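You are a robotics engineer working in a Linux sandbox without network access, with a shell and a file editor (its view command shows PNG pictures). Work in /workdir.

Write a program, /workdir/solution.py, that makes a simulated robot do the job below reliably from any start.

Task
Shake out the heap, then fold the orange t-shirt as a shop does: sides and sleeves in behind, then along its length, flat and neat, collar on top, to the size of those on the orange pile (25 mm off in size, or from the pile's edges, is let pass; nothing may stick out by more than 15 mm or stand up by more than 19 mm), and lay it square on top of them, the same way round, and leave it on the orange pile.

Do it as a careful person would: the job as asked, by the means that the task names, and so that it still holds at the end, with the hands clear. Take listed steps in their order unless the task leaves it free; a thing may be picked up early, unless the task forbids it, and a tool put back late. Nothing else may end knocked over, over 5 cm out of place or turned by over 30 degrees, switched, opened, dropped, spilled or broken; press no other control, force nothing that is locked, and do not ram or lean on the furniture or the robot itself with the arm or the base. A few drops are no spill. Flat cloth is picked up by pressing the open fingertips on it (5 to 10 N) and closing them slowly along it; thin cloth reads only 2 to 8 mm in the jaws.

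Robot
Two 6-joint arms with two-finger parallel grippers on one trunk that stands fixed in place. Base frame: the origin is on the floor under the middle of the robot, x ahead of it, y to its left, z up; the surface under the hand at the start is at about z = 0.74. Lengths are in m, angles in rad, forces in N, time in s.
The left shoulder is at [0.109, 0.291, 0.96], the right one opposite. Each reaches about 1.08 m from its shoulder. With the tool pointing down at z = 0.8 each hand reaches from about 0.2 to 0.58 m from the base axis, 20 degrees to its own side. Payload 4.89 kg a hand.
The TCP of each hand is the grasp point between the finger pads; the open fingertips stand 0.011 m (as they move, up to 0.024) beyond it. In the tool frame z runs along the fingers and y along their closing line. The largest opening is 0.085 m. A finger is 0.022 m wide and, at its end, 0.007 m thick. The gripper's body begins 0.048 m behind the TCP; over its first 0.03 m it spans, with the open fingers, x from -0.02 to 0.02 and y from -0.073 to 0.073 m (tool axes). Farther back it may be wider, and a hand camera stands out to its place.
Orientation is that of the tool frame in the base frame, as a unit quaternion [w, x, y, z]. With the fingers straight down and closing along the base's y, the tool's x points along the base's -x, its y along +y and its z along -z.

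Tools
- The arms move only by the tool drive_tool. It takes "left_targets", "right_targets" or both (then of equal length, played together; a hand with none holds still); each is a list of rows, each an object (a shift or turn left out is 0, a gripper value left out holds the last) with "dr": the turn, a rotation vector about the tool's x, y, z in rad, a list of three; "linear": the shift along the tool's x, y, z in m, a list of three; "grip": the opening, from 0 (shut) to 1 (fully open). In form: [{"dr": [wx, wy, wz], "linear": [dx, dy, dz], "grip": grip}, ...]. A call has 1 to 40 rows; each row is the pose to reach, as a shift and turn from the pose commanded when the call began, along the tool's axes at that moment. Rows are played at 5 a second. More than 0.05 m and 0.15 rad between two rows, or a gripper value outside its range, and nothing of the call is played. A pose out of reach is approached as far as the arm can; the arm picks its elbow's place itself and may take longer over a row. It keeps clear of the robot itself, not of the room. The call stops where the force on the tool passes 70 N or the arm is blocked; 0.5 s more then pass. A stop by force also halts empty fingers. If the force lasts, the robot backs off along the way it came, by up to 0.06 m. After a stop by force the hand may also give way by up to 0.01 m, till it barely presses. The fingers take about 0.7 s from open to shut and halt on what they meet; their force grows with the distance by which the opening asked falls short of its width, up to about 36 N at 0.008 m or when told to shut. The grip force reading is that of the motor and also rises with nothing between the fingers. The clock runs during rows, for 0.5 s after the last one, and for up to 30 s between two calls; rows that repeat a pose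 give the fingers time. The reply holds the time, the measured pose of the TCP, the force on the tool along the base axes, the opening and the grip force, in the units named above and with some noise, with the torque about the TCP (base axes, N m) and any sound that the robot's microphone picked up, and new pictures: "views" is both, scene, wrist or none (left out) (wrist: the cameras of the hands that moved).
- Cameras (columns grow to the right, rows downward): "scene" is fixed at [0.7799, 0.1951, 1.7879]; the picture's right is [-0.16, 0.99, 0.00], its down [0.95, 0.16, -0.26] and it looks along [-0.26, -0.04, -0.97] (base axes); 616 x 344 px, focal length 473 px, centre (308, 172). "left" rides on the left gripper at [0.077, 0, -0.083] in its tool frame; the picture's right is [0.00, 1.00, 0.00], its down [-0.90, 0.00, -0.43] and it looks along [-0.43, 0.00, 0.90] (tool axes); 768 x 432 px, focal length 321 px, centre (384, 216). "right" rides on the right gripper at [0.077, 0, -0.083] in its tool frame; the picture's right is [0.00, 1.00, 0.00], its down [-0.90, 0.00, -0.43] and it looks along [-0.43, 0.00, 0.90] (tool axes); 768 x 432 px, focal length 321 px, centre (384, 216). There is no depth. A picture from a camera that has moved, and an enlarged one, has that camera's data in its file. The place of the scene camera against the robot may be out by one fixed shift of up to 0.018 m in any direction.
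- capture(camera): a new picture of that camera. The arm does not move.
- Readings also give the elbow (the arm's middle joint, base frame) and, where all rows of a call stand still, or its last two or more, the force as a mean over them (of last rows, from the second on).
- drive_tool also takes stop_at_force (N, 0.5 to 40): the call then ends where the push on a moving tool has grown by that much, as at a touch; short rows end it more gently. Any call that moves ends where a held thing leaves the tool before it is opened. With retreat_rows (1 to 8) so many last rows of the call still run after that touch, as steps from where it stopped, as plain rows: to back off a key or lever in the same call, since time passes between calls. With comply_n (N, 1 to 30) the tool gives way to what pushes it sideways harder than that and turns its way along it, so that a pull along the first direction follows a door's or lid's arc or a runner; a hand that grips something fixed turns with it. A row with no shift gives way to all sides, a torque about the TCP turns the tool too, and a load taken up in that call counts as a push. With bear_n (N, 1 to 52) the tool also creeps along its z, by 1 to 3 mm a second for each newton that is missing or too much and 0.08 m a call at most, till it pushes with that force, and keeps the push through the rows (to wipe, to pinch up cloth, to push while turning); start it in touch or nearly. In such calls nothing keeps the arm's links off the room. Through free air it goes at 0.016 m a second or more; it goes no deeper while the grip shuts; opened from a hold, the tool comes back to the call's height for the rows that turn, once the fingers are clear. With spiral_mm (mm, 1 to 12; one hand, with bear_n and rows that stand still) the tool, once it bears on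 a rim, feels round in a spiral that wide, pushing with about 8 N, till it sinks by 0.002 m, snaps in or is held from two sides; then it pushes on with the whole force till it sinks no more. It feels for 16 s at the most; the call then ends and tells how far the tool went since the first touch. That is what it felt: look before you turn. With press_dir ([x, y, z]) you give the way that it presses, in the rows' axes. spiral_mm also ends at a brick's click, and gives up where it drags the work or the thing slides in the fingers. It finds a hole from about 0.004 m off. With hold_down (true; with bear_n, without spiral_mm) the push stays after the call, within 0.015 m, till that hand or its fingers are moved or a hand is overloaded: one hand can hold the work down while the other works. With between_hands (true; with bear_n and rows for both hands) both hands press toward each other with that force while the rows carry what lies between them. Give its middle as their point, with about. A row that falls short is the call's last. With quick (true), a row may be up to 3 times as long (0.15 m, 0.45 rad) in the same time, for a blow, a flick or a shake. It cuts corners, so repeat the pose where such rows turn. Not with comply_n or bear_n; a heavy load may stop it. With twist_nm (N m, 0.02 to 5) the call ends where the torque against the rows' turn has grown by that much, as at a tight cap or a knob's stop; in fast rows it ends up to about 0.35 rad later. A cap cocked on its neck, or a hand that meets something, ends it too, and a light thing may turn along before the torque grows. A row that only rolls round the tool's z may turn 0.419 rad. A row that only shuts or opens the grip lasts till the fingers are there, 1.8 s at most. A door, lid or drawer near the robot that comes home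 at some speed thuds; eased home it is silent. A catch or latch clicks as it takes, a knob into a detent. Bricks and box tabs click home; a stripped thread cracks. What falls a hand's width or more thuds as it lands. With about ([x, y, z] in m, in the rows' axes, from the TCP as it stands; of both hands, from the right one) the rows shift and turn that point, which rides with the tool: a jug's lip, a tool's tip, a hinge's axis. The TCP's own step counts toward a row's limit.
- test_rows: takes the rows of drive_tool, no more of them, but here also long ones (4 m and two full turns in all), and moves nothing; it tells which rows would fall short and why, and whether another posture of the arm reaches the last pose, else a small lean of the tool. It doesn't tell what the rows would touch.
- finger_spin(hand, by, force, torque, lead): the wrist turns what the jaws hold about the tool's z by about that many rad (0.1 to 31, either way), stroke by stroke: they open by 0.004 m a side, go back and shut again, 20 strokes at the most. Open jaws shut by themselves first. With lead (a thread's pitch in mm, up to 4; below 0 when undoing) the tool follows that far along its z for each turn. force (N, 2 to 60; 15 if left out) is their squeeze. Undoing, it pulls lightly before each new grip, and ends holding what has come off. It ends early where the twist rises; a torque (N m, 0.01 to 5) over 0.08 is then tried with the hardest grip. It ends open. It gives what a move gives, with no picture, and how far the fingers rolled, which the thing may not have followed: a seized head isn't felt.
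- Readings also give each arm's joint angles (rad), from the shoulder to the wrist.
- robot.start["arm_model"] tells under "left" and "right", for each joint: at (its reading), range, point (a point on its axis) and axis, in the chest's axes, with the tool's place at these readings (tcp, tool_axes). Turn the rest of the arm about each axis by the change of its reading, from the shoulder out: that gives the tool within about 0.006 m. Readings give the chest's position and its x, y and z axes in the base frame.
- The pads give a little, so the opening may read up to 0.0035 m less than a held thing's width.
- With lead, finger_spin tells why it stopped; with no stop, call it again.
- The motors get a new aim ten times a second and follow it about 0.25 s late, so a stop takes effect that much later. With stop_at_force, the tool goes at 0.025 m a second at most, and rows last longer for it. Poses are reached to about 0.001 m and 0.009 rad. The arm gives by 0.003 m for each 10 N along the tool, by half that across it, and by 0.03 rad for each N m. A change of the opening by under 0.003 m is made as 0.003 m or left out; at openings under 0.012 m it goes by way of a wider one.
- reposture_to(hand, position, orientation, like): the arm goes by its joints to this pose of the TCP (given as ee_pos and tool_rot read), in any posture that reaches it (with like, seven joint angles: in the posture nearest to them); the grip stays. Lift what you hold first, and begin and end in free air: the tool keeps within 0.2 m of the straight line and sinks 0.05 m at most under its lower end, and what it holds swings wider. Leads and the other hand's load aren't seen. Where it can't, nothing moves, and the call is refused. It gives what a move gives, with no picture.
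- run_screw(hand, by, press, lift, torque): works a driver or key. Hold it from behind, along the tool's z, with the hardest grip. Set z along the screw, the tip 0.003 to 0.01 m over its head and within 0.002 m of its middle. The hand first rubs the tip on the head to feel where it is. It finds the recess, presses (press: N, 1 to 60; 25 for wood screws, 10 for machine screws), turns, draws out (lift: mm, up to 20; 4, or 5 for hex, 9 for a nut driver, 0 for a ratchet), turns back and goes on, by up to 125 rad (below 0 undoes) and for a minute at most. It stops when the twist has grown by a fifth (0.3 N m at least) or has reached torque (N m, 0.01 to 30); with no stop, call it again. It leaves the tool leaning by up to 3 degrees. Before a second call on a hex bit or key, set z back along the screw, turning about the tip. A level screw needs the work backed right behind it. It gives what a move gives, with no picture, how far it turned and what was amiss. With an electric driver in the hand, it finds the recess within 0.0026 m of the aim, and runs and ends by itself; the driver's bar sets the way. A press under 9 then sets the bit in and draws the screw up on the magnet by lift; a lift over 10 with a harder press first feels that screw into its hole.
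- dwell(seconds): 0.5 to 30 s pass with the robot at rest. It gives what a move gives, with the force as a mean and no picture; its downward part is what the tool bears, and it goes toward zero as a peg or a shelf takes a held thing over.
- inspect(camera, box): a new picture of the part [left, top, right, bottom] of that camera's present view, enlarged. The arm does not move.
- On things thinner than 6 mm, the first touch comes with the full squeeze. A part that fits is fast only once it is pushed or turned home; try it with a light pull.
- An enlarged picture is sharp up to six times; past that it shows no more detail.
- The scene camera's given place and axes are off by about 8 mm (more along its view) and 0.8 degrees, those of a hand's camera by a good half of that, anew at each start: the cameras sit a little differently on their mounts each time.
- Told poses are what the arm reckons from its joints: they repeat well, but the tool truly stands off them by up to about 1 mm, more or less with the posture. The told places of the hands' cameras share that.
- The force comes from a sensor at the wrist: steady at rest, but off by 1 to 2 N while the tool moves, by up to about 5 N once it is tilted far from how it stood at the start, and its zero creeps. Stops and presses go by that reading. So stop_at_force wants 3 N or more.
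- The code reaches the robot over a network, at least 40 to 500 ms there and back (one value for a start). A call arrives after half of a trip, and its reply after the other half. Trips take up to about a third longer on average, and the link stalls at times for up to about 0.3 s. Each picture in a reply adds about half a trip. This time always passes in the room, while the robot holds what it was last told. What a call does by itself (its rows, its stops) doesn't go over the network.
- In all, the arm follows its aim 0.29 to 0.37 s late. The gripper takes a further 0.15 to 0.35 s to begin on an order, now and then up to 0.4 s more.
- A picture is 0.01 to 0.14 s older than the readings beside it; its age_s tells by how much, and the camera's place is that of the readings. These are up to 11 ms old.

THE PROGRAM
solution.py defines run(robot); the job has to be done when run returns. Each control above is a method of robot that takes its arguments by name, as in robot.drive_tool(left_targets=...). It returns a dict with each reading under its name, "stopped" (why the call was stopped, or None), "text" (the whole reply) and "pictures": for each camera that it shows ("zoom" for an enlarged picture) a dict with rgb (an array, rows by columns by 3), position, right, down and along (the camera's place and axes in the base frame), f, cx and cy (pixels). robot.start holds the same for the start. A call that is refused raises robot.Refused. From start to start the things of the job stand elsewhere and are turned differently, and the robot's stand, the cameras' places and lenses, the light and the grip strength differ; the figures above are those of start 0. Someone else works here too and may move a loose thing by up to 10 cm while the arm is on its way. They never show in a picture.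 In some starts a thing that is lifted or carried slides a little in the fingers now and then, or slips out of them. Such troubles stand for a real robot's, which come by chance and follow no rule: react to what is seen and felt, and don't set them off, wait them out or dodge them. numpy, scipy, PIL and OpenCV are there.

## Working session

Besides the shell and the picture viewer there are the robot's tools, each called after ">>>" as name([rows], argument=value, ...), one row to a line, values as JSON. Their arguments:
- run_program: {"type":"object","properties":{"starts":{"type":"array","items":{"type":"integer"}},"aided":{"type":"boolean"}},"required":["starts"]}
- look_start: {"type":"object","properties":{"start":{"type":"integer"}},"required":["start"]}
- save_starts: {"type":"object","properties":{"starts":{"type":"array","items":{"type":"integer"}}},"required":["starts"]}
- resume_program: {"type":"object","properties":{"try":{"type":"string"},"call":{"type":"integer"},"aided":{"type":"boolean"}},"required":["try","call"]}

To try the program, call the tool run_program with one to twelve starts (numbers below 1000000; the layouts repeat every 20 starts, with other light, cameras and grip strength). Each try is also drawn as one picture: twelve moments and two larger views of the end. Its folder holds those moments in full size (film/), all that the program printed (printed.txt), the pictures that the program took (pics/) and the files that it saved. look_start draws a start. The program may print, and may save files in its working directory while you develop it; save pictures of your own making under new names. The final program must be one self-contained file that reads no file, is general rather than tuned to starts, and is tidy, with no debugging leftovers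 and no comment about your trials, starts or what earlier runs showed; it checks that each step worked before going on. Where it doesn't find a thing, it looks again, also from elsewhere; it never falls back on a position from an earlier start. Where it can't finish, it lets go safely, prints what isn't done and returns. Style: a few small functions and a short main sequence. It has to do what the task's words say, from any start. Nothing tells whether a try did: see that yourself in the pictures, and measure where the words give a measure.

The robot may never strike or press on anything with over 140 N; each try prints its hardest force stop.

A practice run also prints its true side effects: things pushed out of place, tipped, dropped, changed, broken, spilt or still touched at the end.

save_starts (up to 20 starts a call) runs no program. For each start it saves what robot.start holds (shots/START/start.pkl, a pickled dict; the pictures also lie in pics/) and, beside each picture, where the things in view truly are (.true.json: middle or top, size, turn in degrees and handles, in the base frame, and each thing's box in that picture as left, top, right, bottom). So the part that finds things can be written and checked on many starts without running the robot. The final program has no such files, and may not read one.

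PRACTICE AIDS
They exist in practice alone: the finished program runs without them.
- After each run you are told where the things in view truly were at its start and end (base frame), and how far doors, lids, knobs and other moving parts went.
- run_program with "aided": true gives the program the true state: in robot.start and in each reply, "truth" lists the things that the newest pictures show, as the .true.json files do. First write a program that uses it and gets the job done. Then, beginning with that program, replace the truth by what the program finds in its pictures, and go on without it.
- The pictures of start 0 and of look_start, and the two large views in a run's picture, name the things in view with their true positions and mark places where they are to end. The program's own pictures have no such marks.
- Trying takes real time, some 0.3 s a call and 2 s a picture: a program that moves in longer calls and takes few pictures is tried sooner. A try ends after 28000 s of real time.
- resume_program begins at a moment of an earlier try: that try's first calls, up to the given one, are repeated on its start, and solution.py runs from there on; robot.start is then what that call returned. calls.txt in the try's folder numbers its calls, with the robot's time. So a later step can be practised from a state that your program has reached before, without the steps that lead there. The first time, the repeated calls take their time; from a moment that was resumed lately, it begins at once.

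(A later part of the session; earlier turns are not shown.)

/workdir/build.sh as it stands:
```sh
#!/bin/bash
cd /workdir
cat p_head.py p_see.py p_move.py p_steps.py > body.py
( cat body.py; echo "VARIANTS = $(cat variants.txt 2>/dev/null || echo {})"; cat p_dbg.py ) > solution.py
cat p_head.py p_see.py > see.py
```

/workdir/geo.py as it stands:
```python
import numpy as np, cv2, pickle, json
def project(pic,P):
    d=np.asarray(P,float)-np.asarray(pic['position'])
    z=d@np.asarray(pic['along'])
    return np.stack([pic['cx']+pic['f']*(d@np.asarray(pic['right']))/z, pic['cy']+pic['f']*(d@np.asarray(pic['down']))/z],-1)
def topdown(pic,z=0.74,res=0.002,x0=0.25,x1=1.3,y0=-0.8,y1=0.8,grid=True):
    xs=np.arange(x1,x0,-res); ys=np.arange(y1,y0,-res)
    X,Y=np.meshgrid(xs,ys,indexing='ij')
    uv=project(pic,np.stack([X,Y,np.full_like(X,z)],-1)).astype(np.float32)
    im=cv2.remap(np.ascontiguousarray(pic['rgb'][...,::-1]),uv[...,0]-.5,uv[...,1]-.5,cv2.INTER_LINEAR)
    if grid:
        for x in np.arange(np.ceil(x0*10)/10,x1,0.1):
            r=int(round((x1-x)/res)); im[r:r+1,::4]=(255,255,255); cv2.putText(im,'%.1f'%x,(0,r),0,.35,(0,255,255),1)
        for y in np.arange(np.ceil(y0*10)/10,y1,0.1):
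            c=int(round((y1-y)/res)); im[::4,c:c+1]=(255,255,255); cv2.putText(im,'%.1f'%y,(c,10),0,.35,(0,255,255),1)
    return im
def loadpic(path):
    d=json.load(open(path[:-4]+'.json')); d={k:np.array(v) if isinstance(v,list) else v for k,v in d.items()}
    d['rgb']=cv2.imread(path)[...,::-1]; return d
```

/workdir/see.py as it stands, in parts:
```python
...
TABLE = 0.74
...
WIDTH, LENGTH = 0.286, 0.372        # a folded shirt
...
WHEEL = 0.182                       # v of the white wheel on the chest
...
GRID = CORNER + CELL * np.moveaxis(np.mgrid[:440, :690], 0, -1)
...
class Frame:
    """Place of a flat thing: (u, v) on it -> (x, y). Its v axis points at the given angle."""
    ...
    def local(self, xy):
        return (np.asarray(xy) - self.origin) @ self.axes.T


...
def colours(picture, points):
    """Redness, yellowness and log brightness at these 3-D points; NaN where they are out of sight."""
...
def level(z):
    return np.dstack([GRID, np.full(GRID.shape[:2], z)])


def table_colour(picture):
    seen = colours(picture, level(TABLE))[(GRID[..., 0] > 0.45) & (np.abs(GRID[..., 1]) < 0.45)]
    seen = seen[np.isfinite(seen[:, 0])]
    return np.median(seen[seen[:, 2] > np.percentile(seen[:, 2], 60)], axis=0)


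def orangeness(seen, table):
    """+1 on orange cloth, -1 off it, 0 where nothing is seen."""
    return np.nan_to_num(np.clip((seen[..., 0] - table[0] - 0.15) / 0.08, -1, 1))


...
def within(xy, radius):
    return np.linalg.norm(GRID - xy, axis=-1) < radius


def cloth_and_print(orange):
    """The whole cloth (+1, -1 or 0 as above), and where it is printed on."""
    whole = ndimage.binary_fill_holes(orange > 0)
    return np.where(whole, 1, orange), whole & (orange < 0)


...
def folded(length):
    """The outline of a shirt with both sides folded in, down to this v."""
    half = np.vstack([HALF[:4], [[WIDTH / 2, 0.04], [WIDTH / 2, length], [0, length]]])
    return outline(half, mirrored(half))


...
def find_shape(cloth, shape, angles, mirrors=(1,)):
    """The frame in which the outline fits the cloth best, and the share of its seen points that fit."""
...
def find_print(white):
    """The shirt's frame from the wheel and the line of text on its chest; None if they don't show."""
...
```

>>> run_program(starts=[47,51,55,56,57,67,71,75,76,77,16,35], aided=true)

```text
start 47: the program ran to its end; ended at 96 s after 31 calls; force stops 0; side effects: none; picture: runs/012_start47/film.png
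truly, at the start (base frame, m): orange pile top [0.584, 0.347, 0.79], turned -84.0 degrees; orange t-shirt middle [0.616, -0.133, 0.784], its own corners (two of the hem, then the upper outer ends) [[0.71, -0.125, 0.743], [0.606, -0.151, 0.742], [0.697, -0.007, 0.752], [0.685, -0.192, 0.741]], the middle of its top edge [0.507, -0.101, 0.744], 12% lying open; folded orange t-shirt middle [0.578, 0.342, 0.775], turned -83.0 degrees; folded orange t-shirt middle [0.592, 0.355, 0.755], turned -85.0 degrees; shirt board middle [0.584, 0.347, 0.743], turned -84.0 degrees; polishing cloth middle [0.715, 0.607, 0.759], its own corners [[0.86, 0.567, 0.741], [0.738, 0.556, 0.741], [0.621, 0.708, 0.758], [0.714, 0.569, 0.782]], 23% lying open
truly, at the end (base frame, m): orange pile top [0.584, 0.347, 0.79], turned -84.0 degrees; orange t-shirt middle [0.564, -0.199, 0.746], its own corners (two of the hem, then the upper outer ends) [[0.413, 0.178, 0.768], [0.65, -0.11, 0.741], [0.424, -0.492, 0.778], [0.854, -0.06, 0.748]], the middle of its top edge [0.724, -0.402, 0.742], 64% lying open; folded orange t-shirt middle [0.578, 0.342, 0.775], turned -83.0 degrees; folded orange t-shirt middle [0.592, 0.355, 0.755], turned -85.0 degrees; shirt board middle [0.584, 0.347, 0.743], turned -84.0 degrees
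e "solution.py", line 283, in play
    raise Trouble(self.reply["stopped"])
<run_path>.Trouble: stopped in row 3 (right hand): the held thing left the tool; the commanded pose is now the measured one

start 51: the program ran to its end; ended at 130 s after 38 calls; force stops 0; side effects: none; picture: runs/012_start51/film.png
truly, at the start (base frame, m): orange pile top [0.558, 0.331, 0.79], turned -89.0 degrees; orange t-shirt middle [0.616, -0.133, 0.784], its own corners (two of the hem, then the upper outer ends) [[0.71, -0.125, 0.743], [0.606, -0.151, 0.742], [0.697, -0.007, 0.752], [0.685, -0.192, 0.741]], the middle of its top edge [0.507, -0.101, 0.744], 12% lying open; folded orange t-shirt middle [0.551, 0.327, 0.775], turned -87.0 degrees; folded orange t-shirt middle [0.567, 0.334, 0.755], turned -90.0 degrees; shirt board middle [0.558, 0.331, 0.743], turned -89.0 degrees
truly, at the end (base frame, m): orange pile top [0.558, 0.331, 0.79], turned -89.0 degrees; orange t-shirt middle [0.534, -0.156, 0.747], its own corners (two of the hem, then the upper outer ends) [[0.444, 0.164, 0.777], [0.676, -0.105, 0.754], [0.42, -0.506, 0.767], [0.776, 0.002, 0.741]], the middle of its top edge [0.678, -0.344, 0.742], 56% lying open; folded orange t-shirt middle [0.551, 0.327, 0.775], turned -87.0 degrees; folded orange t-shirt middle [0.567, 0.334, 0.755], turned -90.0 degrees; shirt board middle [0.558, 0.331, 0.743], turned -89.0 degrees
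e "solution.py", line 283, in play
    raise Trouble(self.reply["stopped"])
<run_path>.Trouble: stopped in row 3 (right hand): the held thing left the tool; the commanded pose is now the measured one

start 55: the program ran to its end; ended at 174 s after 43 calls; force stops 0; side effects: ts shirt is still touched; picture: runs/012_start55/film.png
truly, at the start (base frame, m): orange pile top [0.577, 0.22, 0.79], turned -95.0 degrees; orange t-shirt middle [0.616, -0.133, 0.784], its own corners (two of the hem, then the upper outer ends) [[0.71, -0.125, 0.743], [0.606, -0.151, 0.742], [0.697, -0.007, 0.752], [0.685, -0.192, 0.741]], the middle of its top edge [0.507, -0.101, 0.744], 12% lying open; folded orange t-shirt middle [0.57, 0.217, 0.775], turned -94.0 degrees; folded orange t-shirt middle [0.587, 0.215, 0.755], turned -96.0 degrees; shirt board middle [0.577, 0.22, 0.743], turned -95.0 degrees
truly, at the end (base frame, m): orange pile top [0.577, 0.22, 0.79], turned -95.0 degrees; orange t-shirt middle [0.544, -0.287, 0.745], its own corners (two of the hem, then the upper outer ends) [[0.417, 0.087, 0.752], [0.628, -0.226, 0.742], [0.45, -0.563, 0.618], [0.798, -0.209, 0.749]], the middle of its top edge [0.621, -0.459, 0.751], 44% lying open; folded orange t-shirt middle [0.57, 0.217, 0.775], turned -94.0 degrees; shirt board middle [0.577, 0.22, 0.743], turned -95.0 degrees; folded orange t-shirt middle [0.587, 0.215, 0.755], turned -96.0 degrees
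le "solution.py", line 283, in play
    raise Trouble(self.reply["stopped"])
<run_path>.Trouble: stopped in row 4 (left hand): the held thing left the tool; the commanded pose is now the measured one

start 56: the program ran to its end; ended at 172 s after 50 calls; force stops 0; side effects: ts shirt is still touched; picture: runs/012_start56/film.png
truly, at the start (base frame, m): orange pile top [0.572, 0.356, 0.79], turned -94.0 degrees; orange t-shirt middle [0.616, -0.132, 0.784], its own corners (two of the hem, then the upper outer ends) [[0.71, -0.124, 0.743], [0.606, -0.151, 0.742], [0.697, -0.007, 0.752], [0.685, -0.192, 0.741]], the middle of its top edge [0.507, -0.101, 0.744], 12% lying open; folded orange t-shirt middle [0.565, 0.352, 0.775], turned -93.0 degrees; folded orange t-shirt middle [0.581, 0.352, 0.755], turned -96.0 degrees; shirt board middle [0.572, 0.356, 0.743], turned -94.0 degrees
truly, at the end (base frame, m): orange pile top [0.572, 0.356, 0.79], turned -94.0 degrees; orange t-shirt middle [0.556, -0.209, 0.748], its own corners (two of the hem, then the upper outer ends) [[0.466, 0.188, 0.742], [0.663, -0.128, 0.742], [0.382, -0.539, 0.754], [0.819, -0.097, 0.745]], the middle of its top edge [0.654, -0.429, 0.742], 53% lying open; folded orange t-shirt middle [0.565, 0.352, 0.775], turned -93.0 degrees; shirt board middle [0.572, 0.356, 0.743], turned -94.0 degrees; folded orange t-shirt middle [0.581, 0.352, 0.755], turned -96.0 degrees
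le "solution.py", line 283, in play
    raise Trouble(self.reply["stopped"])
<run_path>.Trouble: stopped in row 4 (left hand): the held thing left the tool; the commanded pose is now the measured one

start 57: the program ran to its end; ended at 115 s after 34 calls; force stops 0; side effects: none; picture: runs/012_start57/film.png
truly, at the start (base frame, m): orange pile top [0.567, 0.266, 0.79], turned -90.0 degrees; orange t-shirt middle [0.616, -0.133, 0.784], its own corners (two of the hem, then the upper outer ends) [[0.71, -0.125, 0.743], [0.606, -0.151, 0.742], [0.697, -0.007, 0.752], [0.685, -0.192, 0.741]], the middle of its top edge [0.507, -0.101, 0.744], 12% lying open; folded orange t-shirt middle [0.561, 0.262, 0.775], turned -89.0 degrees; folded orange t-shirt middle [0.578, 0.267, 0.755], turned -92.0 degrees; shirt board middle [0.567, 0.266, 0.743], turned -90.0 degrees; polishing cloth middle [0.715, 0.607, 0.759], its own corners [[0.86, 0.567, 0.741], [0.738, 0.556, 0.741], [0.621, 0.708, 0.758], [0.714, 0.569, 0.782]], 23% lying open
truly, at the end (base frame, m): orange pile top [0.567, 0.266, 0.79], turned -90.0 degrees; orange t-shirt middle [0.531, -0.233, 0.746], its own corners (two of the hem, then the upper outer ends) [[0.432, 0.144, 0.805], [0.665, -0.167, 0.742], [0.406, -0.564, 0.673], [0.792, -0.081, 0.749]], the middle of its top edge [0.682, -0.417, 0.742], 57% lying open; folded orange t-shirt middle [0.561, 0.262, 0.775], turned -89.0 degrees; folded orange t-shirt middle [0.578, 0.267, 0.755], turned -92.0 degrees; shirt board middle [0.567, 0.266, 0.743], turned -90.0 degrees
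le "solution.py", line 283, in play
    raise Trouble(self.reply["stopped"])
<run_path>.Trouble: stopped in row 3 (left hand): the held thing left the tool; the commanded pose is now the measured one

start 67: the program ran to its end; ended at 218 s after 50 calls; force stops 0; side effects: none; picture: runs/012_start67/film.png
truly, at the start (base frame, m): orange pile top [0.583, 0.347, 0.79], turned -84.0 degrees; orange t-shirt middle [0.616, -0.132, 0.784], its own corners (two of the hem, then the upper outer ends) [[0.71, -0.124, 0.743], [0.606, -0.151, 0.742], [0.697, -0.007, 0.752], [0.685, -0.192, 0.741]], the middle of its top edge [0.507, -0.101, 0.744], 12% lying open; folded orange t-shirt middle [0.577, 0.342, 0.775], turned -83.0 degrees; folded orange t-shirt middle [0.592, 0.355, 0.755], turned -85.0 degrees; shirt board middle [0.583, 0.347, 0.743], turned -84.0 degrees
truly, at the end (base frame, m): orange pile top [0.583, 0.347, 0.79], turned -84.0 degrees; orange t-shirt middle [0.548, -0.167, 0.752], its own corners (two of the hem, then the upper outer ends) [[0.38, 0.169, 0.743], [0.626, -0.093, 0.742], [0.422, -0.477, 0.766], [0.722, 0.013, 0.752]], the middle of its top edge [0.676, -0.349, 0.742], 44% lying open
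le "solution.py", line 283, in play
    raise Trouble(self.reply["stopped"])
<run_path>.Trouble: stopped in row 3 (left hand): the held thing left the tool; the commanded pose is now the measured one

start 71: the program ran to its end; ended at 111 s after 40 calls; force stops 0; side effects: ts shirt is still touched; picture: runs/012_start71/film.png
truly, at the start (base frame, m): orange pile top [0.558, 0.331, 0.79], turned -89.0 degrees; orange t-shirt middle [0.616, -0.133, 0.784], its own corners (two of the hem, then the upper outer ends) [[0.71, -0.125, 0.743], [0.606, -0.151, 0.742], [0.697, -0.007, 0.752], [0.685, -0.192, 0.741]], the middle of its top edge [0.507, -0.101, 0.744], 12% lying open; folded orange t-shirt middle [0.551, 0.327, 0.775], turned -87.0 degrees; folded orange t-shirt middle [0.567, 0.334, 0.755], turned -90.0 degrees; shirt board middle [0.558, 0.331, 0.743], turned -89.0 degrees; polishing cloth middle [0.715, 0.607, 0.759], its own corners [[0.86, 0.567, 0.741], [0.738, 0.556, 0.741], [0.621, 0.708, 0.758], [0.714, 0.569, 0.782]], 23% lying open
truly, at the end (base frame, m): orange pile top [0.558, 0.331, 0.79], turned -89.0 degrees; orange t-shirt middle [0.532, -0.184, 0.748], its own corners (two of the hem, then the upper outer ends) [[0.417, 0.186, 0.798], [0.604, -0.113, 0.742], [0.409, -0.506, 0.769], [0.793, -0.053, 0.747]], the middle of its top edge [0.648, -0.395, 0.742], 57% lying open; folded orange t-shirt middle [0.551, 0.327, 0.775], turned -87.0 degrees; shirt board middle [0.558, 0.331, 0.743], turned -89.0 degrees; folded orange t-shirt middle [0.567, 0.334, 0.755], turned -90.0 degrees
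le "solution.py", line 283, in play
    raise Trouble(self.reply["stopped"])
<run_path>.Trouble: stopped in row 3 (left hand): the held thing left the tool; the commanded pose is now the measured one

start 75: the program ran to its end; ended at 95 s after 34 calls; force stops 0; side effects: none; picture: runs/012_start75/film.png
truly, at the start (base frame, m): orange pile top [0.577, 0.22, 0.79], turned -95.0 degrees; orange t-shirt middle [0.616, -0.133, 0.784], its own corners (two of the hem, then the upper outer ends) [[0.71, -0.125, 0.743], [0.606, -0.151, 0.742], [0.697, -0.007, 0.752], [0.685, -0.192, 0.741]], the middle of its top edge [0.507, -0.101, 0.744], 12% lying open; folded orange t-shirt middle [0.57, 0.217, 0.775], turned -94.0 degrees; folded orange t-shirt middle [0.587, 0.215, 0.755], turned -96.0 degrees; shirt board middle [0.577, 0.22, 0.743], turned -95.0 degrees; polishing cloth middle [0.715, 0.607, 0.759], its own corners [[0.86, 0.567, 0.741], [0.738, 0.556, 0.741], [0.621, 0.708, 0.758], [0.714, 0.569, 0.782]], 23% lying open
truly, at the end (base frame, m): orange pile top [0.577, 0.22, 0.79], turned -95.0 degrees; orange t-shirt middle [0.578, -0.271, 0.741], its own corners (two of the hem, then the upper outer ends) [[0.421, 0.092, 0.788], [0.681, -0.172, 0.742], [0.423, -0.558, 0.632], [0.878, -0.143, 0.743]], the middle of its top edge [0.733, -0.485, 0.742], 60% lying open; folded orange t-shirt middle [0.57, 0.217, 0.775], turned -94.0 degrees; shirt board middle [0.577, 0.22, 0.743], turned -95.0 degrees; folded orange t-shirt middle [0.587, 0.215, 0.755], turned -96.0 degrees
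le "solution.py", line 283, in play
    raise Trouble(self.reply["stopped"])
<run_path>.Trouble: stopped in row 4 (left hand): the held thing left the tool; the commanded pose is now the measured one

start 76: the program ran to its end; ended at 127 s after 43 calls; force stops 4, the hardest at 70 N; side effects: ts shirt is still touched; picture: runs/012_start76/film.png
truly, at the start (base frame, m): orange pile top [0.572, 0.356, 0.79], turned -94.0 degrees; orange t-shirt middle [0.616, -0.133, 0.784], its own corners (two of the hem, then the upper outer ends) [[0.71, -0.125, 0.743], [0.606, -0.151, 0.742], [0.697, -0.007, 0.752], [0.685, -0.192, 0.741]], the middle of its top edge [0.507, -0.101, 0.744], 12% lying open; folded orange t-shirt middle [0.565, 0.352, 0.775], turned -93.0 degrees; folded orange t-shirt middle [0.582, 0.351, 0.755], turned -96.0 degrees; shirt board middle [0.572, 0.356, 0.743], turned -94.0 degrees; polishing cloth middle [0.715, 0.607, 0.759], its own corners [[0.86, 0.567, 0.741], [0.738, 0.556, 0.741], [0.621, 0.708, 0.758], [0.714, 0.569, 0.782]], 23% lying open
truly, at the end (base frame, m): orange pile top [0.572, 0.356, 0.79], turned -94.0 degrees; orange t-shirt middle [0.557, -0.209, 0.748], its own corners (two of the hem, then the upper outer ends) [[0.416, 0.166, 0.742], [0.661, -0.127, 0.752], [0.42, -0.496, 0.776], [0.826, -0.068, 0.744]], the middle of its top edge [0.703, -0.386, 0.742], 56% lying open; folded orange t-shirt middle [0.565, 0.352, 0.775], turned -93.0 degrees; shirt board middle [0.572, 0.356, 0.743], turned -94.0 degrees; folded orange t-shirt middle [0.582, 0.351, 0.755], turned -96.0 degrees
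e "solution.py", line 283, in play
    raise Trouble(self.reply["stopped"])
<run_path>.Trouble: stopped in row 4 (right hand): the held thing left the tool; the commanded pose is now the measured one

start 77: the program ran to its end; ended at 198 s after 50 calls; force stops 0; side effects: none; picture: runs/012_start77/film.png
truly, at the start (base frame, m): orange pile top [0.567, 0.266, 0.79], turned -90.0 degrees; orange t-shirt middle [0.616, -0.133, 0.784], its own corners (two of the hem, then the upper outer ends) [[0.71, -0.125, 0.743], [0.606, -0.151, 0.742], [0.697, -0.007, 0.752], [0.685, -0.192, 0.741]], the middle of its top edge [0.507, -0.101, 0.744], 12% lying open; folded orange t-shirt middle [0.561, 0.262, 0.775], turned -89.0 degrees; folded orange t-shirt middle [0.578, 0.267, 0.755], turned -92.0 degrees; shirt board middle [0.567, 0.266, 0.743], turned -90.0 degrees; polishing cloth middle [0.715, 0.607, 0.759], its own corners [[0.86, 0.567, 0.741], [0.738, 0.556, 0.741], [0.621, 0.708, 0.758], [0.714, 0.569, 0.782]], 23% lying open
truly, at the end (base frame, m): orange pile top [0.567, 0.266, 0.79], turned -90.0 degrees; orange t-shirt middle [0.545, -0.232, 0.748], its own corners (two of the hem, then the upper outer ends) [[0.409, 0.142, 0.788], [0.639, -0.157, 0.743], [0.409, -0.563, 0.7], [0.795, -0.108, 0.75]], the middle of its top edge [0.653, -0.438, 0.742], 51% lying open; folded orange t-shirt middle [0.561, 0.262, 0.775], turned -89.0 degrees; folded orange t-shirt middle [0.578, 0.267, 0.755], turned -92.0 degrees; shirt board middle [0.567, 0.266, 0.743], turned -90.0 degrees
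e "solution.py", line 283, in play
    raise Trouble(self.reply["stopped"])
<run_path>.Trouble: stopped in row 3 (right hand): the held thing left the tool; the commanded pose is now the measured one

start 16: the program ran to its end; ended at 115 s after 35 calls; force stops 1, the hardest at 70 N; side effects: ts shirt is still touched; picture: runs/012_start16/film.png
truly, at the start (base frame, m): orange pile top [0.572, 0.356, 0.79], turned -94.0 degrees; orange t-shirt middle [0.616, -0.133, 0.784], its own corners (two of the hem, then the upper outer ends) [[0.71, -0.125, 0.743], [0.606, -0.151, 0.742], [0.697, -0.007, 0.752], [0.685, -0.192, 0.741]], the middle of its top edge [0.507, -0.101, 0.744], 12% lying open; folded orange t-shirt middle [0.565, 0.352, 0.775], turned -93.0 degrees; folded orange t-shirt middle [0.582, 0.351, 0.755], turned -96.0 degrees; shirt board middle [0.572, 0.356, 0.743], turned -94.0 degrees; polishing cloth middle [0.715, 0.607, 0.759], its own corners [[0.86, 0.567, 0.741], [0.738, 0.556, 0.741], [0.621, 0.708, 0.758], [0.714, 0.569, 0.782]], 23% lying open
truly, at the end (base frame, m): orange pile top [0.572, 0.356, 0.79], turned -94.0 degrees; orange t-shirt middle [0.521, -0.187, 0.747], its own corners (two of the hem, then the upper outer ends) [[0.41, 0.204, 0.761], [0.576, -0.134, 0.742], [0.421, -0.563, 0.733], [0.751, -0.033, 0.741]], the middle of its top edge [0.654, -0.38, 0.742], 57% lying open
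 self._answer()
           ~~~~~~~~~~~~^^
Refused: the controller broke the call off; the robot may have moved

start 35: the program ran to its end; ended at 107 s after 30 calls; force stops 0; side effects: ts shirt is still touched; picture: runs/012_start35/film.png
truly, at the start (base frame, m): orange pile top [0.577, 0.22, 0.79], turned -95.0 degrees; orange t-shirt middle [0.616, -0.133, 0.784], its own corners (two of the hem, then the upper outer ends) [[0.71, -0.125, 0.743], [0.606, -0.151, 0.742], [0.697, -0.007, 0.752], [0.685, -0.192, 0.741]], the middle of its top edge [0.507, -0.101, 0.744], 12% lying open; folded orange t-shirt middle [0.57, 0.217, 0.775], turned -94.0 degrees; folded orange t-shirt middle [0.587, 0.215, 0.755], turned -96.0 degrees; shirt board middle [0.577, 0.22, 0.743], turned -95.0 degrees
truly, at the end (base frame, m): orange pile top [0.577, 0.22, 0.79], turned -95.0 degrees; orange t-shirt middle [0.56, -0.277, 0.742], its own corners (two of the hem, then the upper outer ends) [[0.399, 0.079, 0.793], [0.647, -0.195, 0.742], [0.42, -0.548, 0.622], [0.843, -0.141, 0.745]], the middle of its top edge [0.706, -0.487, 0.743], 55% lying open; folded orange t-shirt middle [0.57, 0.217, 0.775], turned -94.0 degrees; shirt board middle [0.577, 0.22, 0.743], turned -95.0 degrees; folded orange t-shirt middle [0.587, 0.215, 0.755], turned -96.0 degrees
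 self._answer()
           ~~~~~~~~~~~~^^
Refused: the controller broke the call off; the robot may have moved
```

```bash
cd /workdir; for d in runs/012_*; do echo $d; grep -E "^# (EXP|TROUB)" $d/log.txt | sed -e "s/'//g" -e 's/np.float64//g' | cut -c1-230; done; tail -30 runs/012_start47/log.txt | grep -v own | cut -c1-250
```

```text
runs/012_start16
# EXP {k: 0, force: 7, opening: 0.55, wait: 8, n: 3, one: -1, tilts: [0.3, 0.6], first: [(6.5, 16, 7.2, 0.7694), (3.4, 34, 10.8, 0.7685)], again: None}
# EXP {k: 1, force: 13, opening: 0.9, wait: 8, n: 3, one: -1, tilts: [0, 0.3], first: [(7.6, 31, 25.5, 0.7673), (8.0, 31, 28.1, 0.7691)], again: None}
# TROUBLE Trouble(stopped in row 1 (right hand): the force on the tool passed its limit at 70 N (the readings are from after the stop); the commanded pose is now the measured one) 13 0.9 3
runs/012_start35
# EXP {k: 0, force: 22, opening: 0.9, wait: 8, n: 3, one: 0, tilts: [0, 0.6], first: [(88.0, 0, 21.9, 0.7287), (87.6, 0, 21.1, 0.7335)], again: [(84.7, 2, 7.3, 0.7357), (87.1, 1, 9.5, 0.7373)]}
runs/012_start47
# EXP {k: 0, force: 13, opening: 0.9, wait: 8, n: 12, one: 0, tilts: [0.3, 0.6], first: [(7.6, 38, 14.5, 0.7699), (8.0, 8, 14.8, 0.7689)], again: [(7.6, 38, 8.2, 0.77), (6.4, 17, 8.7, 0.7695)]}
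runs/012_start51
# EXP {k: 0, force: 13, opening: 0.55, wait: 3, n: 12, one: 0, tilts: [0, 0.3], first: [(7.5, 12, 14.5, 0.7679), (4.1, 22, 21.7, 0.7678)], again: [(7.5, 10, 6.5, 0.7683), (4.1, 22, 7.2, 0.7683)]}
# EXP {k: 1, force: 7, opening: 0.35, wait: 8, n: 12, one: -1, tilts: [0.6, 0.6], first: [(3.7, 19, 8.3, 0.7697), (3.7, 17, 7.5, 0.769)], again: None}
# EXP {k: 2, force: 13, opening: 0.55, wait: 8, n: 7, one: -1, tilts: [0.6, 0.3], first: [(7.5, 4, 16.7, 0.7696), (4.8, 6, 15.1, 0.7674)], again: [(6.8, 8, 10.7, 0.7697), (5.1, 4, 7.4, 0.7674)]}
runs/012_start55
# EXP {k: 0, force: 7, opening: 0.55, wait: 3, n: 12, one: 0, tilts: [0.3, 0.3], first: [(5.6, 31, 7.0, 0.7699), (4.0, 35, 6.8, 0.7693)], again: None}
# EXP {k: 1, force: 22, opening: 0.55, wait: 3, n: 3, one: 0, tilts: [0.6, 0.6], first: [(5.9, 16, 20.4, 0.7684), (6.3, 29, 27.2, 0.7687)], again: None}
# EXP {k: 2, force: 35, opening: 0.9, wait: 8, n: 3, one: 1, tilts: [0.3, 0.6], first: [(85.1, 13, 31.5, 0.7302), (77.2, 11, 28.1, 0.7357)], again: [(9.2, 44, 8.7, 0.77), (73.9, 8, 8.8, 0.7392)]}
# EXP {k: 3, force: 35, opening: 0.35, wait: 8, n: 7, one: 0, tilts: [0.6, 0.6], first: [(5.0, 44, 56.3, 0.7686), (7.9, 36, 17.7, 0.77)], again: None}
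# EXP {k: 4, force: 35, opening: 0.55, wait: 3, n: 3, one: 0, tilts: [0.3, 0.3], first: [(7.6, 19, 34.3, 0.7692), (6.9, 26, 53.1, 0.7681)], again: None}
runs/012_start56
# EXP {k: 0, force: 22, opening: 0.35, wait: 8, n: 7, one: 1, tilts: [0.3, 0], first: [(5.1, 5, 23.2, 0.7701), (4.9, 6, 20.8, 0.7673)], again: [(4.3, 6, 7.5, 0.7705), (3.5, 19, 7.9, 0.7676)]}
# EXP {k: 1, force: 13, opening: 0.55, wait: 3, n: 12, one: 1, tilts: [0.3, 0], first: [(6.7, 12, 12.5, 0.7702), (6.5, 10, 13.7, 0.7679)], again: [(6.7, 12, 7.6, 0.7704), (6.5, 10, 6.3, 0.7684)]}
# EXP {k: 2, force: 7, opening: 0.55, wait: 8, n: 7, one: -1, tilts: [0.3, 0], first: [(6.5, 14, 8.1, 0.7704), (5.7, 3, 6.9, 0.7671)], again: [(6.5, 13, 6.4, 0.7706), (4.3, 20, 6.0, 0.767)]}
# EXP {k: 3, force: 13, opening: 0.55, wait: 8, n: 7, one: -1, tilts: [0, 0.3], first: [(7.3, 12, 13.3, 0.7685), (6.5, 14, 16.5, 0.7693)], again: [(7.6, 7, 5.8, 0.7688), (5.9, 13, 7.1, 0.7696)]}
# EXP {k: 4, force: 13, opening: 0.9, wait: 8, n: 7, one: 1, tilts: [0, 0.3], first: [(8.4, 18, 14.3, 0.7681), (7.6, 10, 18.7, 0.7688)], again: [(8.1, 17, 7.6, 0.7684), (6.5, 20, 8.6, 0.7695)]}
# EXP {k: 5, force: 13, opening: 0.55, wait: 8, n: 7, one: 0, tilts: [0.3, 0.3], first: [(9.2, 20, 14.0, 0.7705), (9.7, 17, 10.4, 0.7695)], again: None}
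runs/012_start57
# EXP {k: 0, force: 7, opening: 0.35, wait: 8, n: 12, one: 0, tilts: [0.3, 0], first: [(3.4, 30, 7.4, 0.769), (4.2, 27, 7.2, 0.7677)], again: None}
# EXP {k: 1, force: 13, opening: 0.55, wait: 8, n: 12, one: -1, tilts: [0, 0.3], first: [(6.5, 11, 12.9, 0.768), (6.8, 11, 13.4, 0.7699)], again: [(6.1, 11, 7.4, 0.7682), (6.5, 13, 7.5, 0.7704)]}
runs/012_start67
# EXP {k: 0, force: 7, opening: 0.55, wait: 8, n: 3, one: 1, tilts: [0, 0.3], first: [(5.3, 32, 8.1, 0.7681), (4.4, 33, 9.6, 0.7692)], again: None}
# EXP {k: 1, force: 7, opening: 0.55, wait: 3, n: 3, one: -1, tilts: [0.3, 0], first: [(6.4, 17, 6.9, 0.7697), (6.0, 24, 7.5, 0.7681)], again: None}
# EXP {k: 2, force: 13, opening: 0.55, wait: 8, n: 3, one: 1, tilts: [0.6, 0], first: [(6.4, 18, 17.1, 0.7692), (3.7, 32, 11.8, 0.7659)], again: None}
# EXP {k: 3, force: 7, opening: 0.9, wait: 8, n: 7, one: 1, tilts: [0, 0.6], first: [(8.7, 30, 6.2, 0.7683), (8.5, 19, 13.2, 0.7686)], again: None}
# EXP {k: 4, force: 22, opening: 0.55, wait: 8, n: 7, one: 0, tilts: [0, 0], first: [(7.1, 7, 22.0, 0.7698), (7.6, 12, 22.6, 0.7676)], again: [(6.4, 12, 7.1, 0.7708), (7.6, 12, 7.3, 0.7685)]}
# EXP {k: 5, force: 13, opening: 0.55, wait: 8, n: 7, one: 0, tilts: [0.6, 0], first: [(8.0, 12, 15.6, 0.7705), (8.7, 21, 14.3, 0.77)], again: None}
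# EXP {k: 6, force: 35, opening: 0.9, wait: 8, n: 7, one: 0, tilts: [0.3, 0], first: [(88.1, 2, 34.4, 0.73), (87.6, 2, 28.2, 0.7259)], again: [(83.9, 3, 7.8, 0.7392), (84.4, 2, 7.3, 0.7322)]}
runs/012_start71
# EXP {k: 0, force: 7, opening: 0.9, wait: 8, n: 7, one: -1, tilts: [0.3, 0], first: [(7.2, 23, 14.3, 0.7693), (6.4, 15, 22.3, 0.7671)], again: None}
# EXP {k: 1, force: 7, opening: 0.55, wait: 8, n: 7, one: 1, tilts: [0.3, 0.6], first: [(6.0, 16, 7.8, 0.7696), (5.6, 18, 9.0, 0.7695)], again: None}
# EXP {k: 2, force: 7, opening: 0.35, wait: 8, n: 3, one: 1, tilts: [0.3, 0], first: [(3.2, 9, 6.3, 0.77), (4.4, 9, 6.9, 0.7672)], again: [(4.0, 5, 6.1, 0.7701), (5.2, 5, 6.8, 0.7671)]}
# EXP {k: 3, force: 22, opening: 0.9, wait: 8, n: 7, one: -1, tilts: [0, 0.6], first: [(8.0, 18, 26.7, 0.7672), (6.4, 17, 33.3, 0.7685)], again: None}
runs/012_start75
# EXP {k: 0, force: 13, opening: 0.9, wait: 3, n: 7, one: 1, tilts: [0.3, 0], first: [(7.5, 34, 18.3, 0.7693), (6.5, 11, 17.5, 0.7675)], again: [(7.3, 32, 7.3, 0.7696), (5.3, 26, 7.4, 0.7679)]}
# EXP {k: 1, force: 22, opening: 0.55, wait: 8, n: 7, one: 1, tilts: [0, 0.3], first: [(6.5, 22, 20.5, 0.7672), (6.0, 17, 31.2, 0.769)], again: None}
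runs/012_start76
# TROUBLE Trouble(stopped in row 18 (right hand): the force on the tool passed its limit at 70 N (the readings are from after the stop); the commanded pose is now the measured one) 35 0.35 12
# TROUBLE Trouble(stopped in row 15 (right hand): the force on the tool passed its limit at 70 N (the readings are from after the stop); the commanded pose is now the measured one) 35 0.55 7
# EXP {k: 2, force: 7, opening: 0.55, wait: 8, n: 7, one: -1, tilts: [0.3, 0], first: [(6.0, 27, 7.4, 0.7696), (4.0, 11, 6.8, 0.7669)], again: [(6.0, 27, 7.3, 0.7696), (3.6, 33, 6.9, 0.7666)]}
# TROUBLE Trouble(stopped in row 10 (right hand): the force on the tool passed its limit at 70 N (the readings are from after the stop); the commanded pose is now the measured one) 35 0.35 7
# TROUBLE Trouble(stopped in row 9 (right hand): the force on the tool passed its limit at 70 N (the readings are from after the stop); the commanded pose is now the measured one) 35 0.55 3
runs/012_start77
# EXP {k: 0, force: 22, opening: 0.35, wait: 3, n: 7, one: 1, tilts: [0, 0.3], first: [(6.1, 3, 22.2, 0.7678), (4.9, 6, 22.4, 0.7683)], again: [(4.1, 22, 6.3, 0.7683), (3.2, 22, 8.8, 0.7679)]}
# EXP {k: 1, force: 7, opening: 0.55, wait: 8, n: 7, one: 0, tilts: [0, 0.6], first: [(8.1, 4, 7.3, 0.7684), (7.5, 8, 7.0, 0.7697)], again: [(7.2, 8, 6.9, 0.7684), (7.2, 10, 7.4, 0.7696)]}
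# EXP {k: 2, force: 13, opening: 0.35, wait: 3, n: 7, one: -1, tilts: [0, 0], first: [(4.9, 6, 13.3, 0.7679), (4.1, 4, 12.0, 0.766)], again: [(4.9, 4, 7.1, 0.7685), (4.1, 5, 6.0, 0.7664)]}
# EXP {k: 3, force: 13, opening: 0.35, wait: 8, n: 12, one: 1, tilts: [0.3, 0.6], first: [(5.2, 22, 14.0, 0.7701), (4.1, 19, 13.2, 0.769)], again: None}
# EXP {k: 4, force: 7, opening: 0.9, wait: 8, n: 7, one: 0, tilts: [0.6, 0], first: [(8.4, 12, 9.0, 0.7698), (6.7, 11, 7.1, 0.7678)], again: [(8.4, 12, 8.9, 0.7698), (6.7, 10, 5.2, 0.768)]}
# EXP {k: 5, force: 35, opening: 0.55, wait: 8, n: 12, one: 1, tilts: [0.3, 0.6], first: [(8.4, 22, 36.0, 0.7693), (87.6, 0, 16.1, 0.738)], again: [(8.4, 22, 7.9, 0.7698), (87.6, 2, 7.9, 0.7434)]}
[1023 t=62.5] l [0.422, 0.18, 0.934] F[-0.4, -0.5, -0.1] g30.0/0 r [0.42, -0.522, 0.888] F[0.0, 0.7, 0.0] g30.0/0   
[1029 t=64.6] l [0.621, 0.088, 1.249] F[-0.1, 0.0, 0.3] g85.2/0 r [0.62, -0.462, 1.251] F[-0.7, 0.4, 0.9] g85.2/0  PIC 
# looked
# chart 4
[1032 t=66.6] l [0.539, -0.084, 0.849] F[-1.2, -0.9, 0.8] g76.4/0 r [0.539, -0.281, 0.85] F[-0.6, -0.8, -0.2] g76.4/0   
[1039 t=68.4] l [0.54, -0.084, 0.768] F[-0.7, 0.0, 0.5] g76.4/0 r [0.541, -0.283, 0.768] F[-1.2, -0.6, -0.2] g76.4/0   
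[1327 t=82.6] l [0.542, -0.086, 0.77] F[-0.5, 1.1, 14.5] g7.6/38 r [0.54, -0.281, 0.769] F[-3.1, -0.3, 14.8] g8.0/8  PIC 
[1547 t=90.3] l [0.541, -0.085, 0.77] F[0.5, -1.5, 8.2] g7.6/38 r [0.54, -0.282, 0.77] F[-2.0, -0.3, 8.7] g6.4/17   
# EXP {'k': 0, 'force': 13, 'opening': 0.9, 'wait': 8, 'n': 12, 'one': 0, 'tilts': [0.3, 0.6], 'first': [(7.6, 38, 14.5, 0.7699), (8.0, 8, 14.8, 0.7689)], 'again': [(7.6, 38, 8.2, 0.77), (6.4, 17, 8.7, 0.7695)]}
[1634 t=94.2] l [0.541, -0.088, 0.76] F[-0.7, 1.2, 9.0] g77.6/2 r [0.541, -0.276, 0.76] F[-1.8, -3.6, 9.9] g78.0/4   
[1653 t=95.6] l [0.512, -0.05, 0.795] F[-0.3, 0.0, 0.5] g46.8/0 r [0.513, -0.253, 0.795] F[0.1, -0.4, -0.7] g46.4/0 stopped in row 3 (right hand): the held thing left the tool; the commanded pose is now the measured one  
# Traceback (most recent call last):
  File "solution.py", line 768, in run
    arms.move(arms.shifted(HANDS, [0, 0, 0.03]) if k else up, up, up, hover, grips=dict.fromkeys(HANDS, opening))
    ~~~~~~~~~^^^^^^^^^^^^^^^^^^^^^^^^^^^^^^^^^^^^^^^^^^^^^^^^^^^^^^^^^^^^^^^^^^^^^^^^^^^^^^^^^^^^^^^^^^^^^^^^^^^^
  File "solution.py", line 297, in move
    self.play(steps + [now] * rest, quick=pace != SLOW, **options)
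    ~~~~~~~~~^^^^^^^^^^^^^^^^^^^^^^^^^^^^^^^^^^^^^^^^^^^^^^^^^^^^^
  File "solution.py", line 283, in play
    raise Trouble(self.reply["stopped"])
<run_path>.Trouble: stopped in row 3 (right hand): the held thing left the tool; the commanded pose is now the measured one
```

```bash
cd /workdir && ./build.sh && cat > pilechk.py <<'E'
import glob,json,re
from geo import *; from montage import *
from see import *
ims=[];lab=[]
for r in sorted(glob.glob('runs/009_*')+glob.glob('runs/012_*')):
    s=int(r.split('start')[1]); T=json.load(open(f'shots/{s%20}/pics/000_scene.true.json'))['things']
    f=sorted(glob.glob(r+'/pics/*_left.png'))[1]; p=loadpic(f)
    tab=table_colour(p); cloth,white=cloth_and_print(orangeness(colours(p,level(0.78)),tab))
    top,share=find_shape(cloth,folded(LENGTH),np.radians(np.arange(140,221,4)))
    c=top([0,LENGTH/2+.005]); B=np.array(T[0]['top'][:2]); ts=[t for t in T if t['name'].startswith('folded')][0]; C=np.array(ts['centre'][:2])
    seen=colours(p,level(TABLE)); wood=(np.abs(seen-tab)<[.1,.15,.5]).all(-1); x,y=GRID[:,0,0],GRID[0,:,1]
    k=(y>0.56)&(y<0.62); near=x[np.argmax(wood[:,k].mean(1)>.5)]
    cl,wh=cloth_and_print(orangeness(colours(p,level(0.785)),tab)); F=find_print(wh&within(c,.15))
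    w=Frame(C,np.radians(ts['yaw']+270)).local(F([0,WHEEL])) if F else [9,9]
    print(r[5:],'fit-board',np.int32(np.round(1000*(c-B))),'yaw %.1f'%(np.degrees(top.angle)-270-T[0]['yaw']),'share %.2f'%share,'near edge %d'%round(1000*(near-.35)),'wheel-top',np.int32(np.round(1000*np.array(w))),'f',round(p['f']))
E
python pilechk.py; grep -h -A1 -B6 "^# EXP" runs/012_start71/log.txt | grep -v own | cut -c1-150 | head -30
```

```text
009_start11 fit-board [-2 -2] yaw 0.3 share 0.80 near edge -90 wheel-top [ 1 -7] f 321
009_start15 fit-board [-4 -3] yaw -0.5 share 0.82 near edge -90 wheel-top [-3 -6] f 321
009_start16 fit-board [ 4 -1] yaw 0.2 share 0.71 near edge -90 wheel-top [ 1 -7] f 321
009_start17 fit-board [-19 -11] yaw -0.8 share 0.90 near edge -90 wheel-top [-9  7] f 321
009_start20 fit-board [ 6 -3] yaw 0.5 share 0.71 near edge -90 wheel-top [  0 -10] f 321
009_start23 fit-board [-1  5] yaw 1.0 share 0.71 near edge -90 wheel-top [ 6 -5] f 321
009_start27 fit-board [-3 -6] yaw 0.3 share 0.75 near edge -90 wheel-top [-3 -3] f 321
009_start31 fit-board [ 4 -1] yaw 0.5 share 0.73 near edge -90 wheel-top [  1 -11] f 321
009_start35 fit-board [-6 -1] yaw -0.5 share 0.70 near edge -90 wheel-top [-1  1] f 321
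009_start36 fit-board [6 2] yaw -0.4 share 0.74 near edge -90 wheel-top [  5 -12] f 321
009_start37 fit-board [-9  3] yaw -0.5 share 0.83 near edge -90 wheel-top [ 5 -1] f 321
009_start7 fit-board [-17  -2] yaw 0.3 share 0.96 near edge -90 wheel-top [3 2] f 321
012_start16 fit-board [ 4 -1] yaw 0.2 share 0.71 near edge -90 wheel-top [ 1 -7] f 321
012_start35 fit-board [-6 -1] yaw -0.6 share 0.69 near edge -90 wheel-top [-1  0] f 321
012_start47 fit-board [-9 -5] yaw 0.0 share 0.94 near edge -90 wheel-top [ 0 -4] f 321
012_start51 fit-board [-12  -1] yaw 0.5 share 0.88 near edge -90 wheel-top [2 1] f 321
012_start55 fit-board [-11  -1] yaw -0.6 share 0.72 near edge -90 wheel-top [-1  3] f 321
012_start56 fit-board [-5 -3] yaw -0.1 share 0.80 near edge -90 wheel-top [ 1 -5] f 321
012_start57 fit-board [6 8] yaw -0.9 share 0.77 near edge -90 wheel-top [  9 -12] f 321
012_start67 fit-board [-2  6] yaw 0.2 share 0.79 near edge -90 wheel-top [ 9 -6] f 321
012_start71 fit-board [ 4 -1] yaw 0.8 share 0.71 near edge -90 wheel-top [  1 -11] f 321
012_start75 fit-board [8 6] yaw 0.1 share 0.70 near edge -90 wheel-top [  8 -13] f 321
012_start76 fit-board [-3  0] yaw -0.0 share 0.76 near edge -90 wheel-top [ 3 -4] f 321
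012_start77 fit-board [-3  3] yaw -0.6 share 0.77 near edge -90 wheel-top [ 5 -3] f 321
[1073 t=65.3] l [0.54, -0.083, 0.849] F[-0.6, -1.0, 0.3] g76.8/0 r [0.541, -0.267, 0.848] F[-0.2, 0.0, -0.2] g76.4/0   
[1080 t=67.0] l [0.54, -0.084, 0.768] F[-0.6, -0.5, 0.0] g76.8/0 r [0.54, -0.27, 0.767] F[0.1, -0.2, 0.1] g76.4/0   
[1175 t=72.5] l [0.505, -0.087, 0.769] F[-1.2, -0.1, 14.3] g7.2/23 r [0.504, -0.27, 0.767] F[-4.5, -0.9, 22.3] g6.4/15  PIC 
# EXP {'k': 0, 'force': 7, 'opening': 0.9, 'wait': 8, 'n': 7, 'one': -1, 'tilts': [0.3, 0], 'first': [(7.2, 23, 14.3, 0.7693), (6.4, 15, 22.3, 0.7671)
[1217 t=74.8] l [0.54, -0.086, 0.761] F[-0.9, -0.1, 1.8] g76.4/0 r [0.54, -0.27, 0.761] F[-0.3, 0.1, 0.7] g76.8/0   
[1237 t=77.2] l [0.51, -0.047, 0.775] F[-0.6, -0.7, 0.6] g46.8/0 r [0.509, -0.251, 0.774] F[-0.1, 0.4, 2.5] g47.2/0   
[1319 t=81.5] l [0.531, -0.05, 0.77] F[-3.4, -1.1, 7.8] g6.0/16 r [0.531, -0.247, 0.77] F[-2.5, -0.3, 9.0] g5.6/18  PIC 
# EXP {'k': 1, 'force': 7, 'opening': 0.55, 'wait': 8, 'n': 7, 'one': 1, 'tilts': [0.3, 0.6], 'first': [(6.0, 16, 7.8, 0.7696), (5.6, 18, 9.0, 0.7695)
[1363 t=83.8] l [0.511, -0.05, 0.767] F[0.6, 0.0, 4.0] g47.2/0 r [0.51, -0.247, 0.768] F[0.5, -0.3, 6.1] g47.2/1   
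--
[1390 t=86.2] l [0.569, -0.116, 0.776] F[-0.6, -1.0, 0.2] g29.6/0 r [0.57, -0.305, 0.775] F[-0.2, 0.2, 0.4] g29.6/0   
[1476 t=90.3] l [0.583, -0.118, 0.77] F[-1.8, 0.2, 6.3] g3.2/9 r [0.584, -0.305, 0.767] F[0.3, 0.4, 6.9] g4.4/9  PIC 
[1652 t=97.8] l [0.584, -0.119, 0.77] F[0.5, 0.3, 6.1] g4.0/5 r [0.585, -0.305, 0.767] F[0.5, 0.2, 6.8] g5.2/5   
# EXP {'k': 2, 'force': 7, 'opening': 0.35, 'wait': 8, 'n': 3, 'one': 1, 'tilts': [0.3, 0], 'first': [(3.2, 9, 6.3, 0.77), (4.4, 9, 6.9, 0.7672)], 'ag
[1702 t=100.0] l [0.57, -0.119, 0.769] F[1.3, -0.1, 6.9] g30.0/0 r [0.571, -0.305, 0.766] F[2.2, 0.3, 6.2] g30.4/1   
[1728 t=102.3] l [0.498, -0.125, 0.764] F[-0.3, 0.1, 0.0] g77.2/0 r [0.499, -0.317, 0.767] F[-0.2, 0.6, 2.3] g76.8/0   
[1817 t=106.7] l [0.465, -0.127, 0.767] F[1.6, 0.3, 26.7] g8.0/18 r [0.466, -0.314, 0.768] F[5.5, -2.5, 33.3] g6.4/17  PIC 
# EXP {'k': 3, 'force': 22, 'opening': 0.9, 'wait': 8, 'n': 7, 'one': -1, 'tilts': [0, 0.6], 'first': [(8.0, 18, 26.7, 0.7672), (6.4, 17, 33.3, 0.7685
[1873 t=109.7] l [0.499, -0.125, 0.756] F[-2.3, 1.6, 12.8] g78.8/5 r [0.499, -0.311, 0.76] F[-0.9, -1.2, 14.5] g78.0/4   
```

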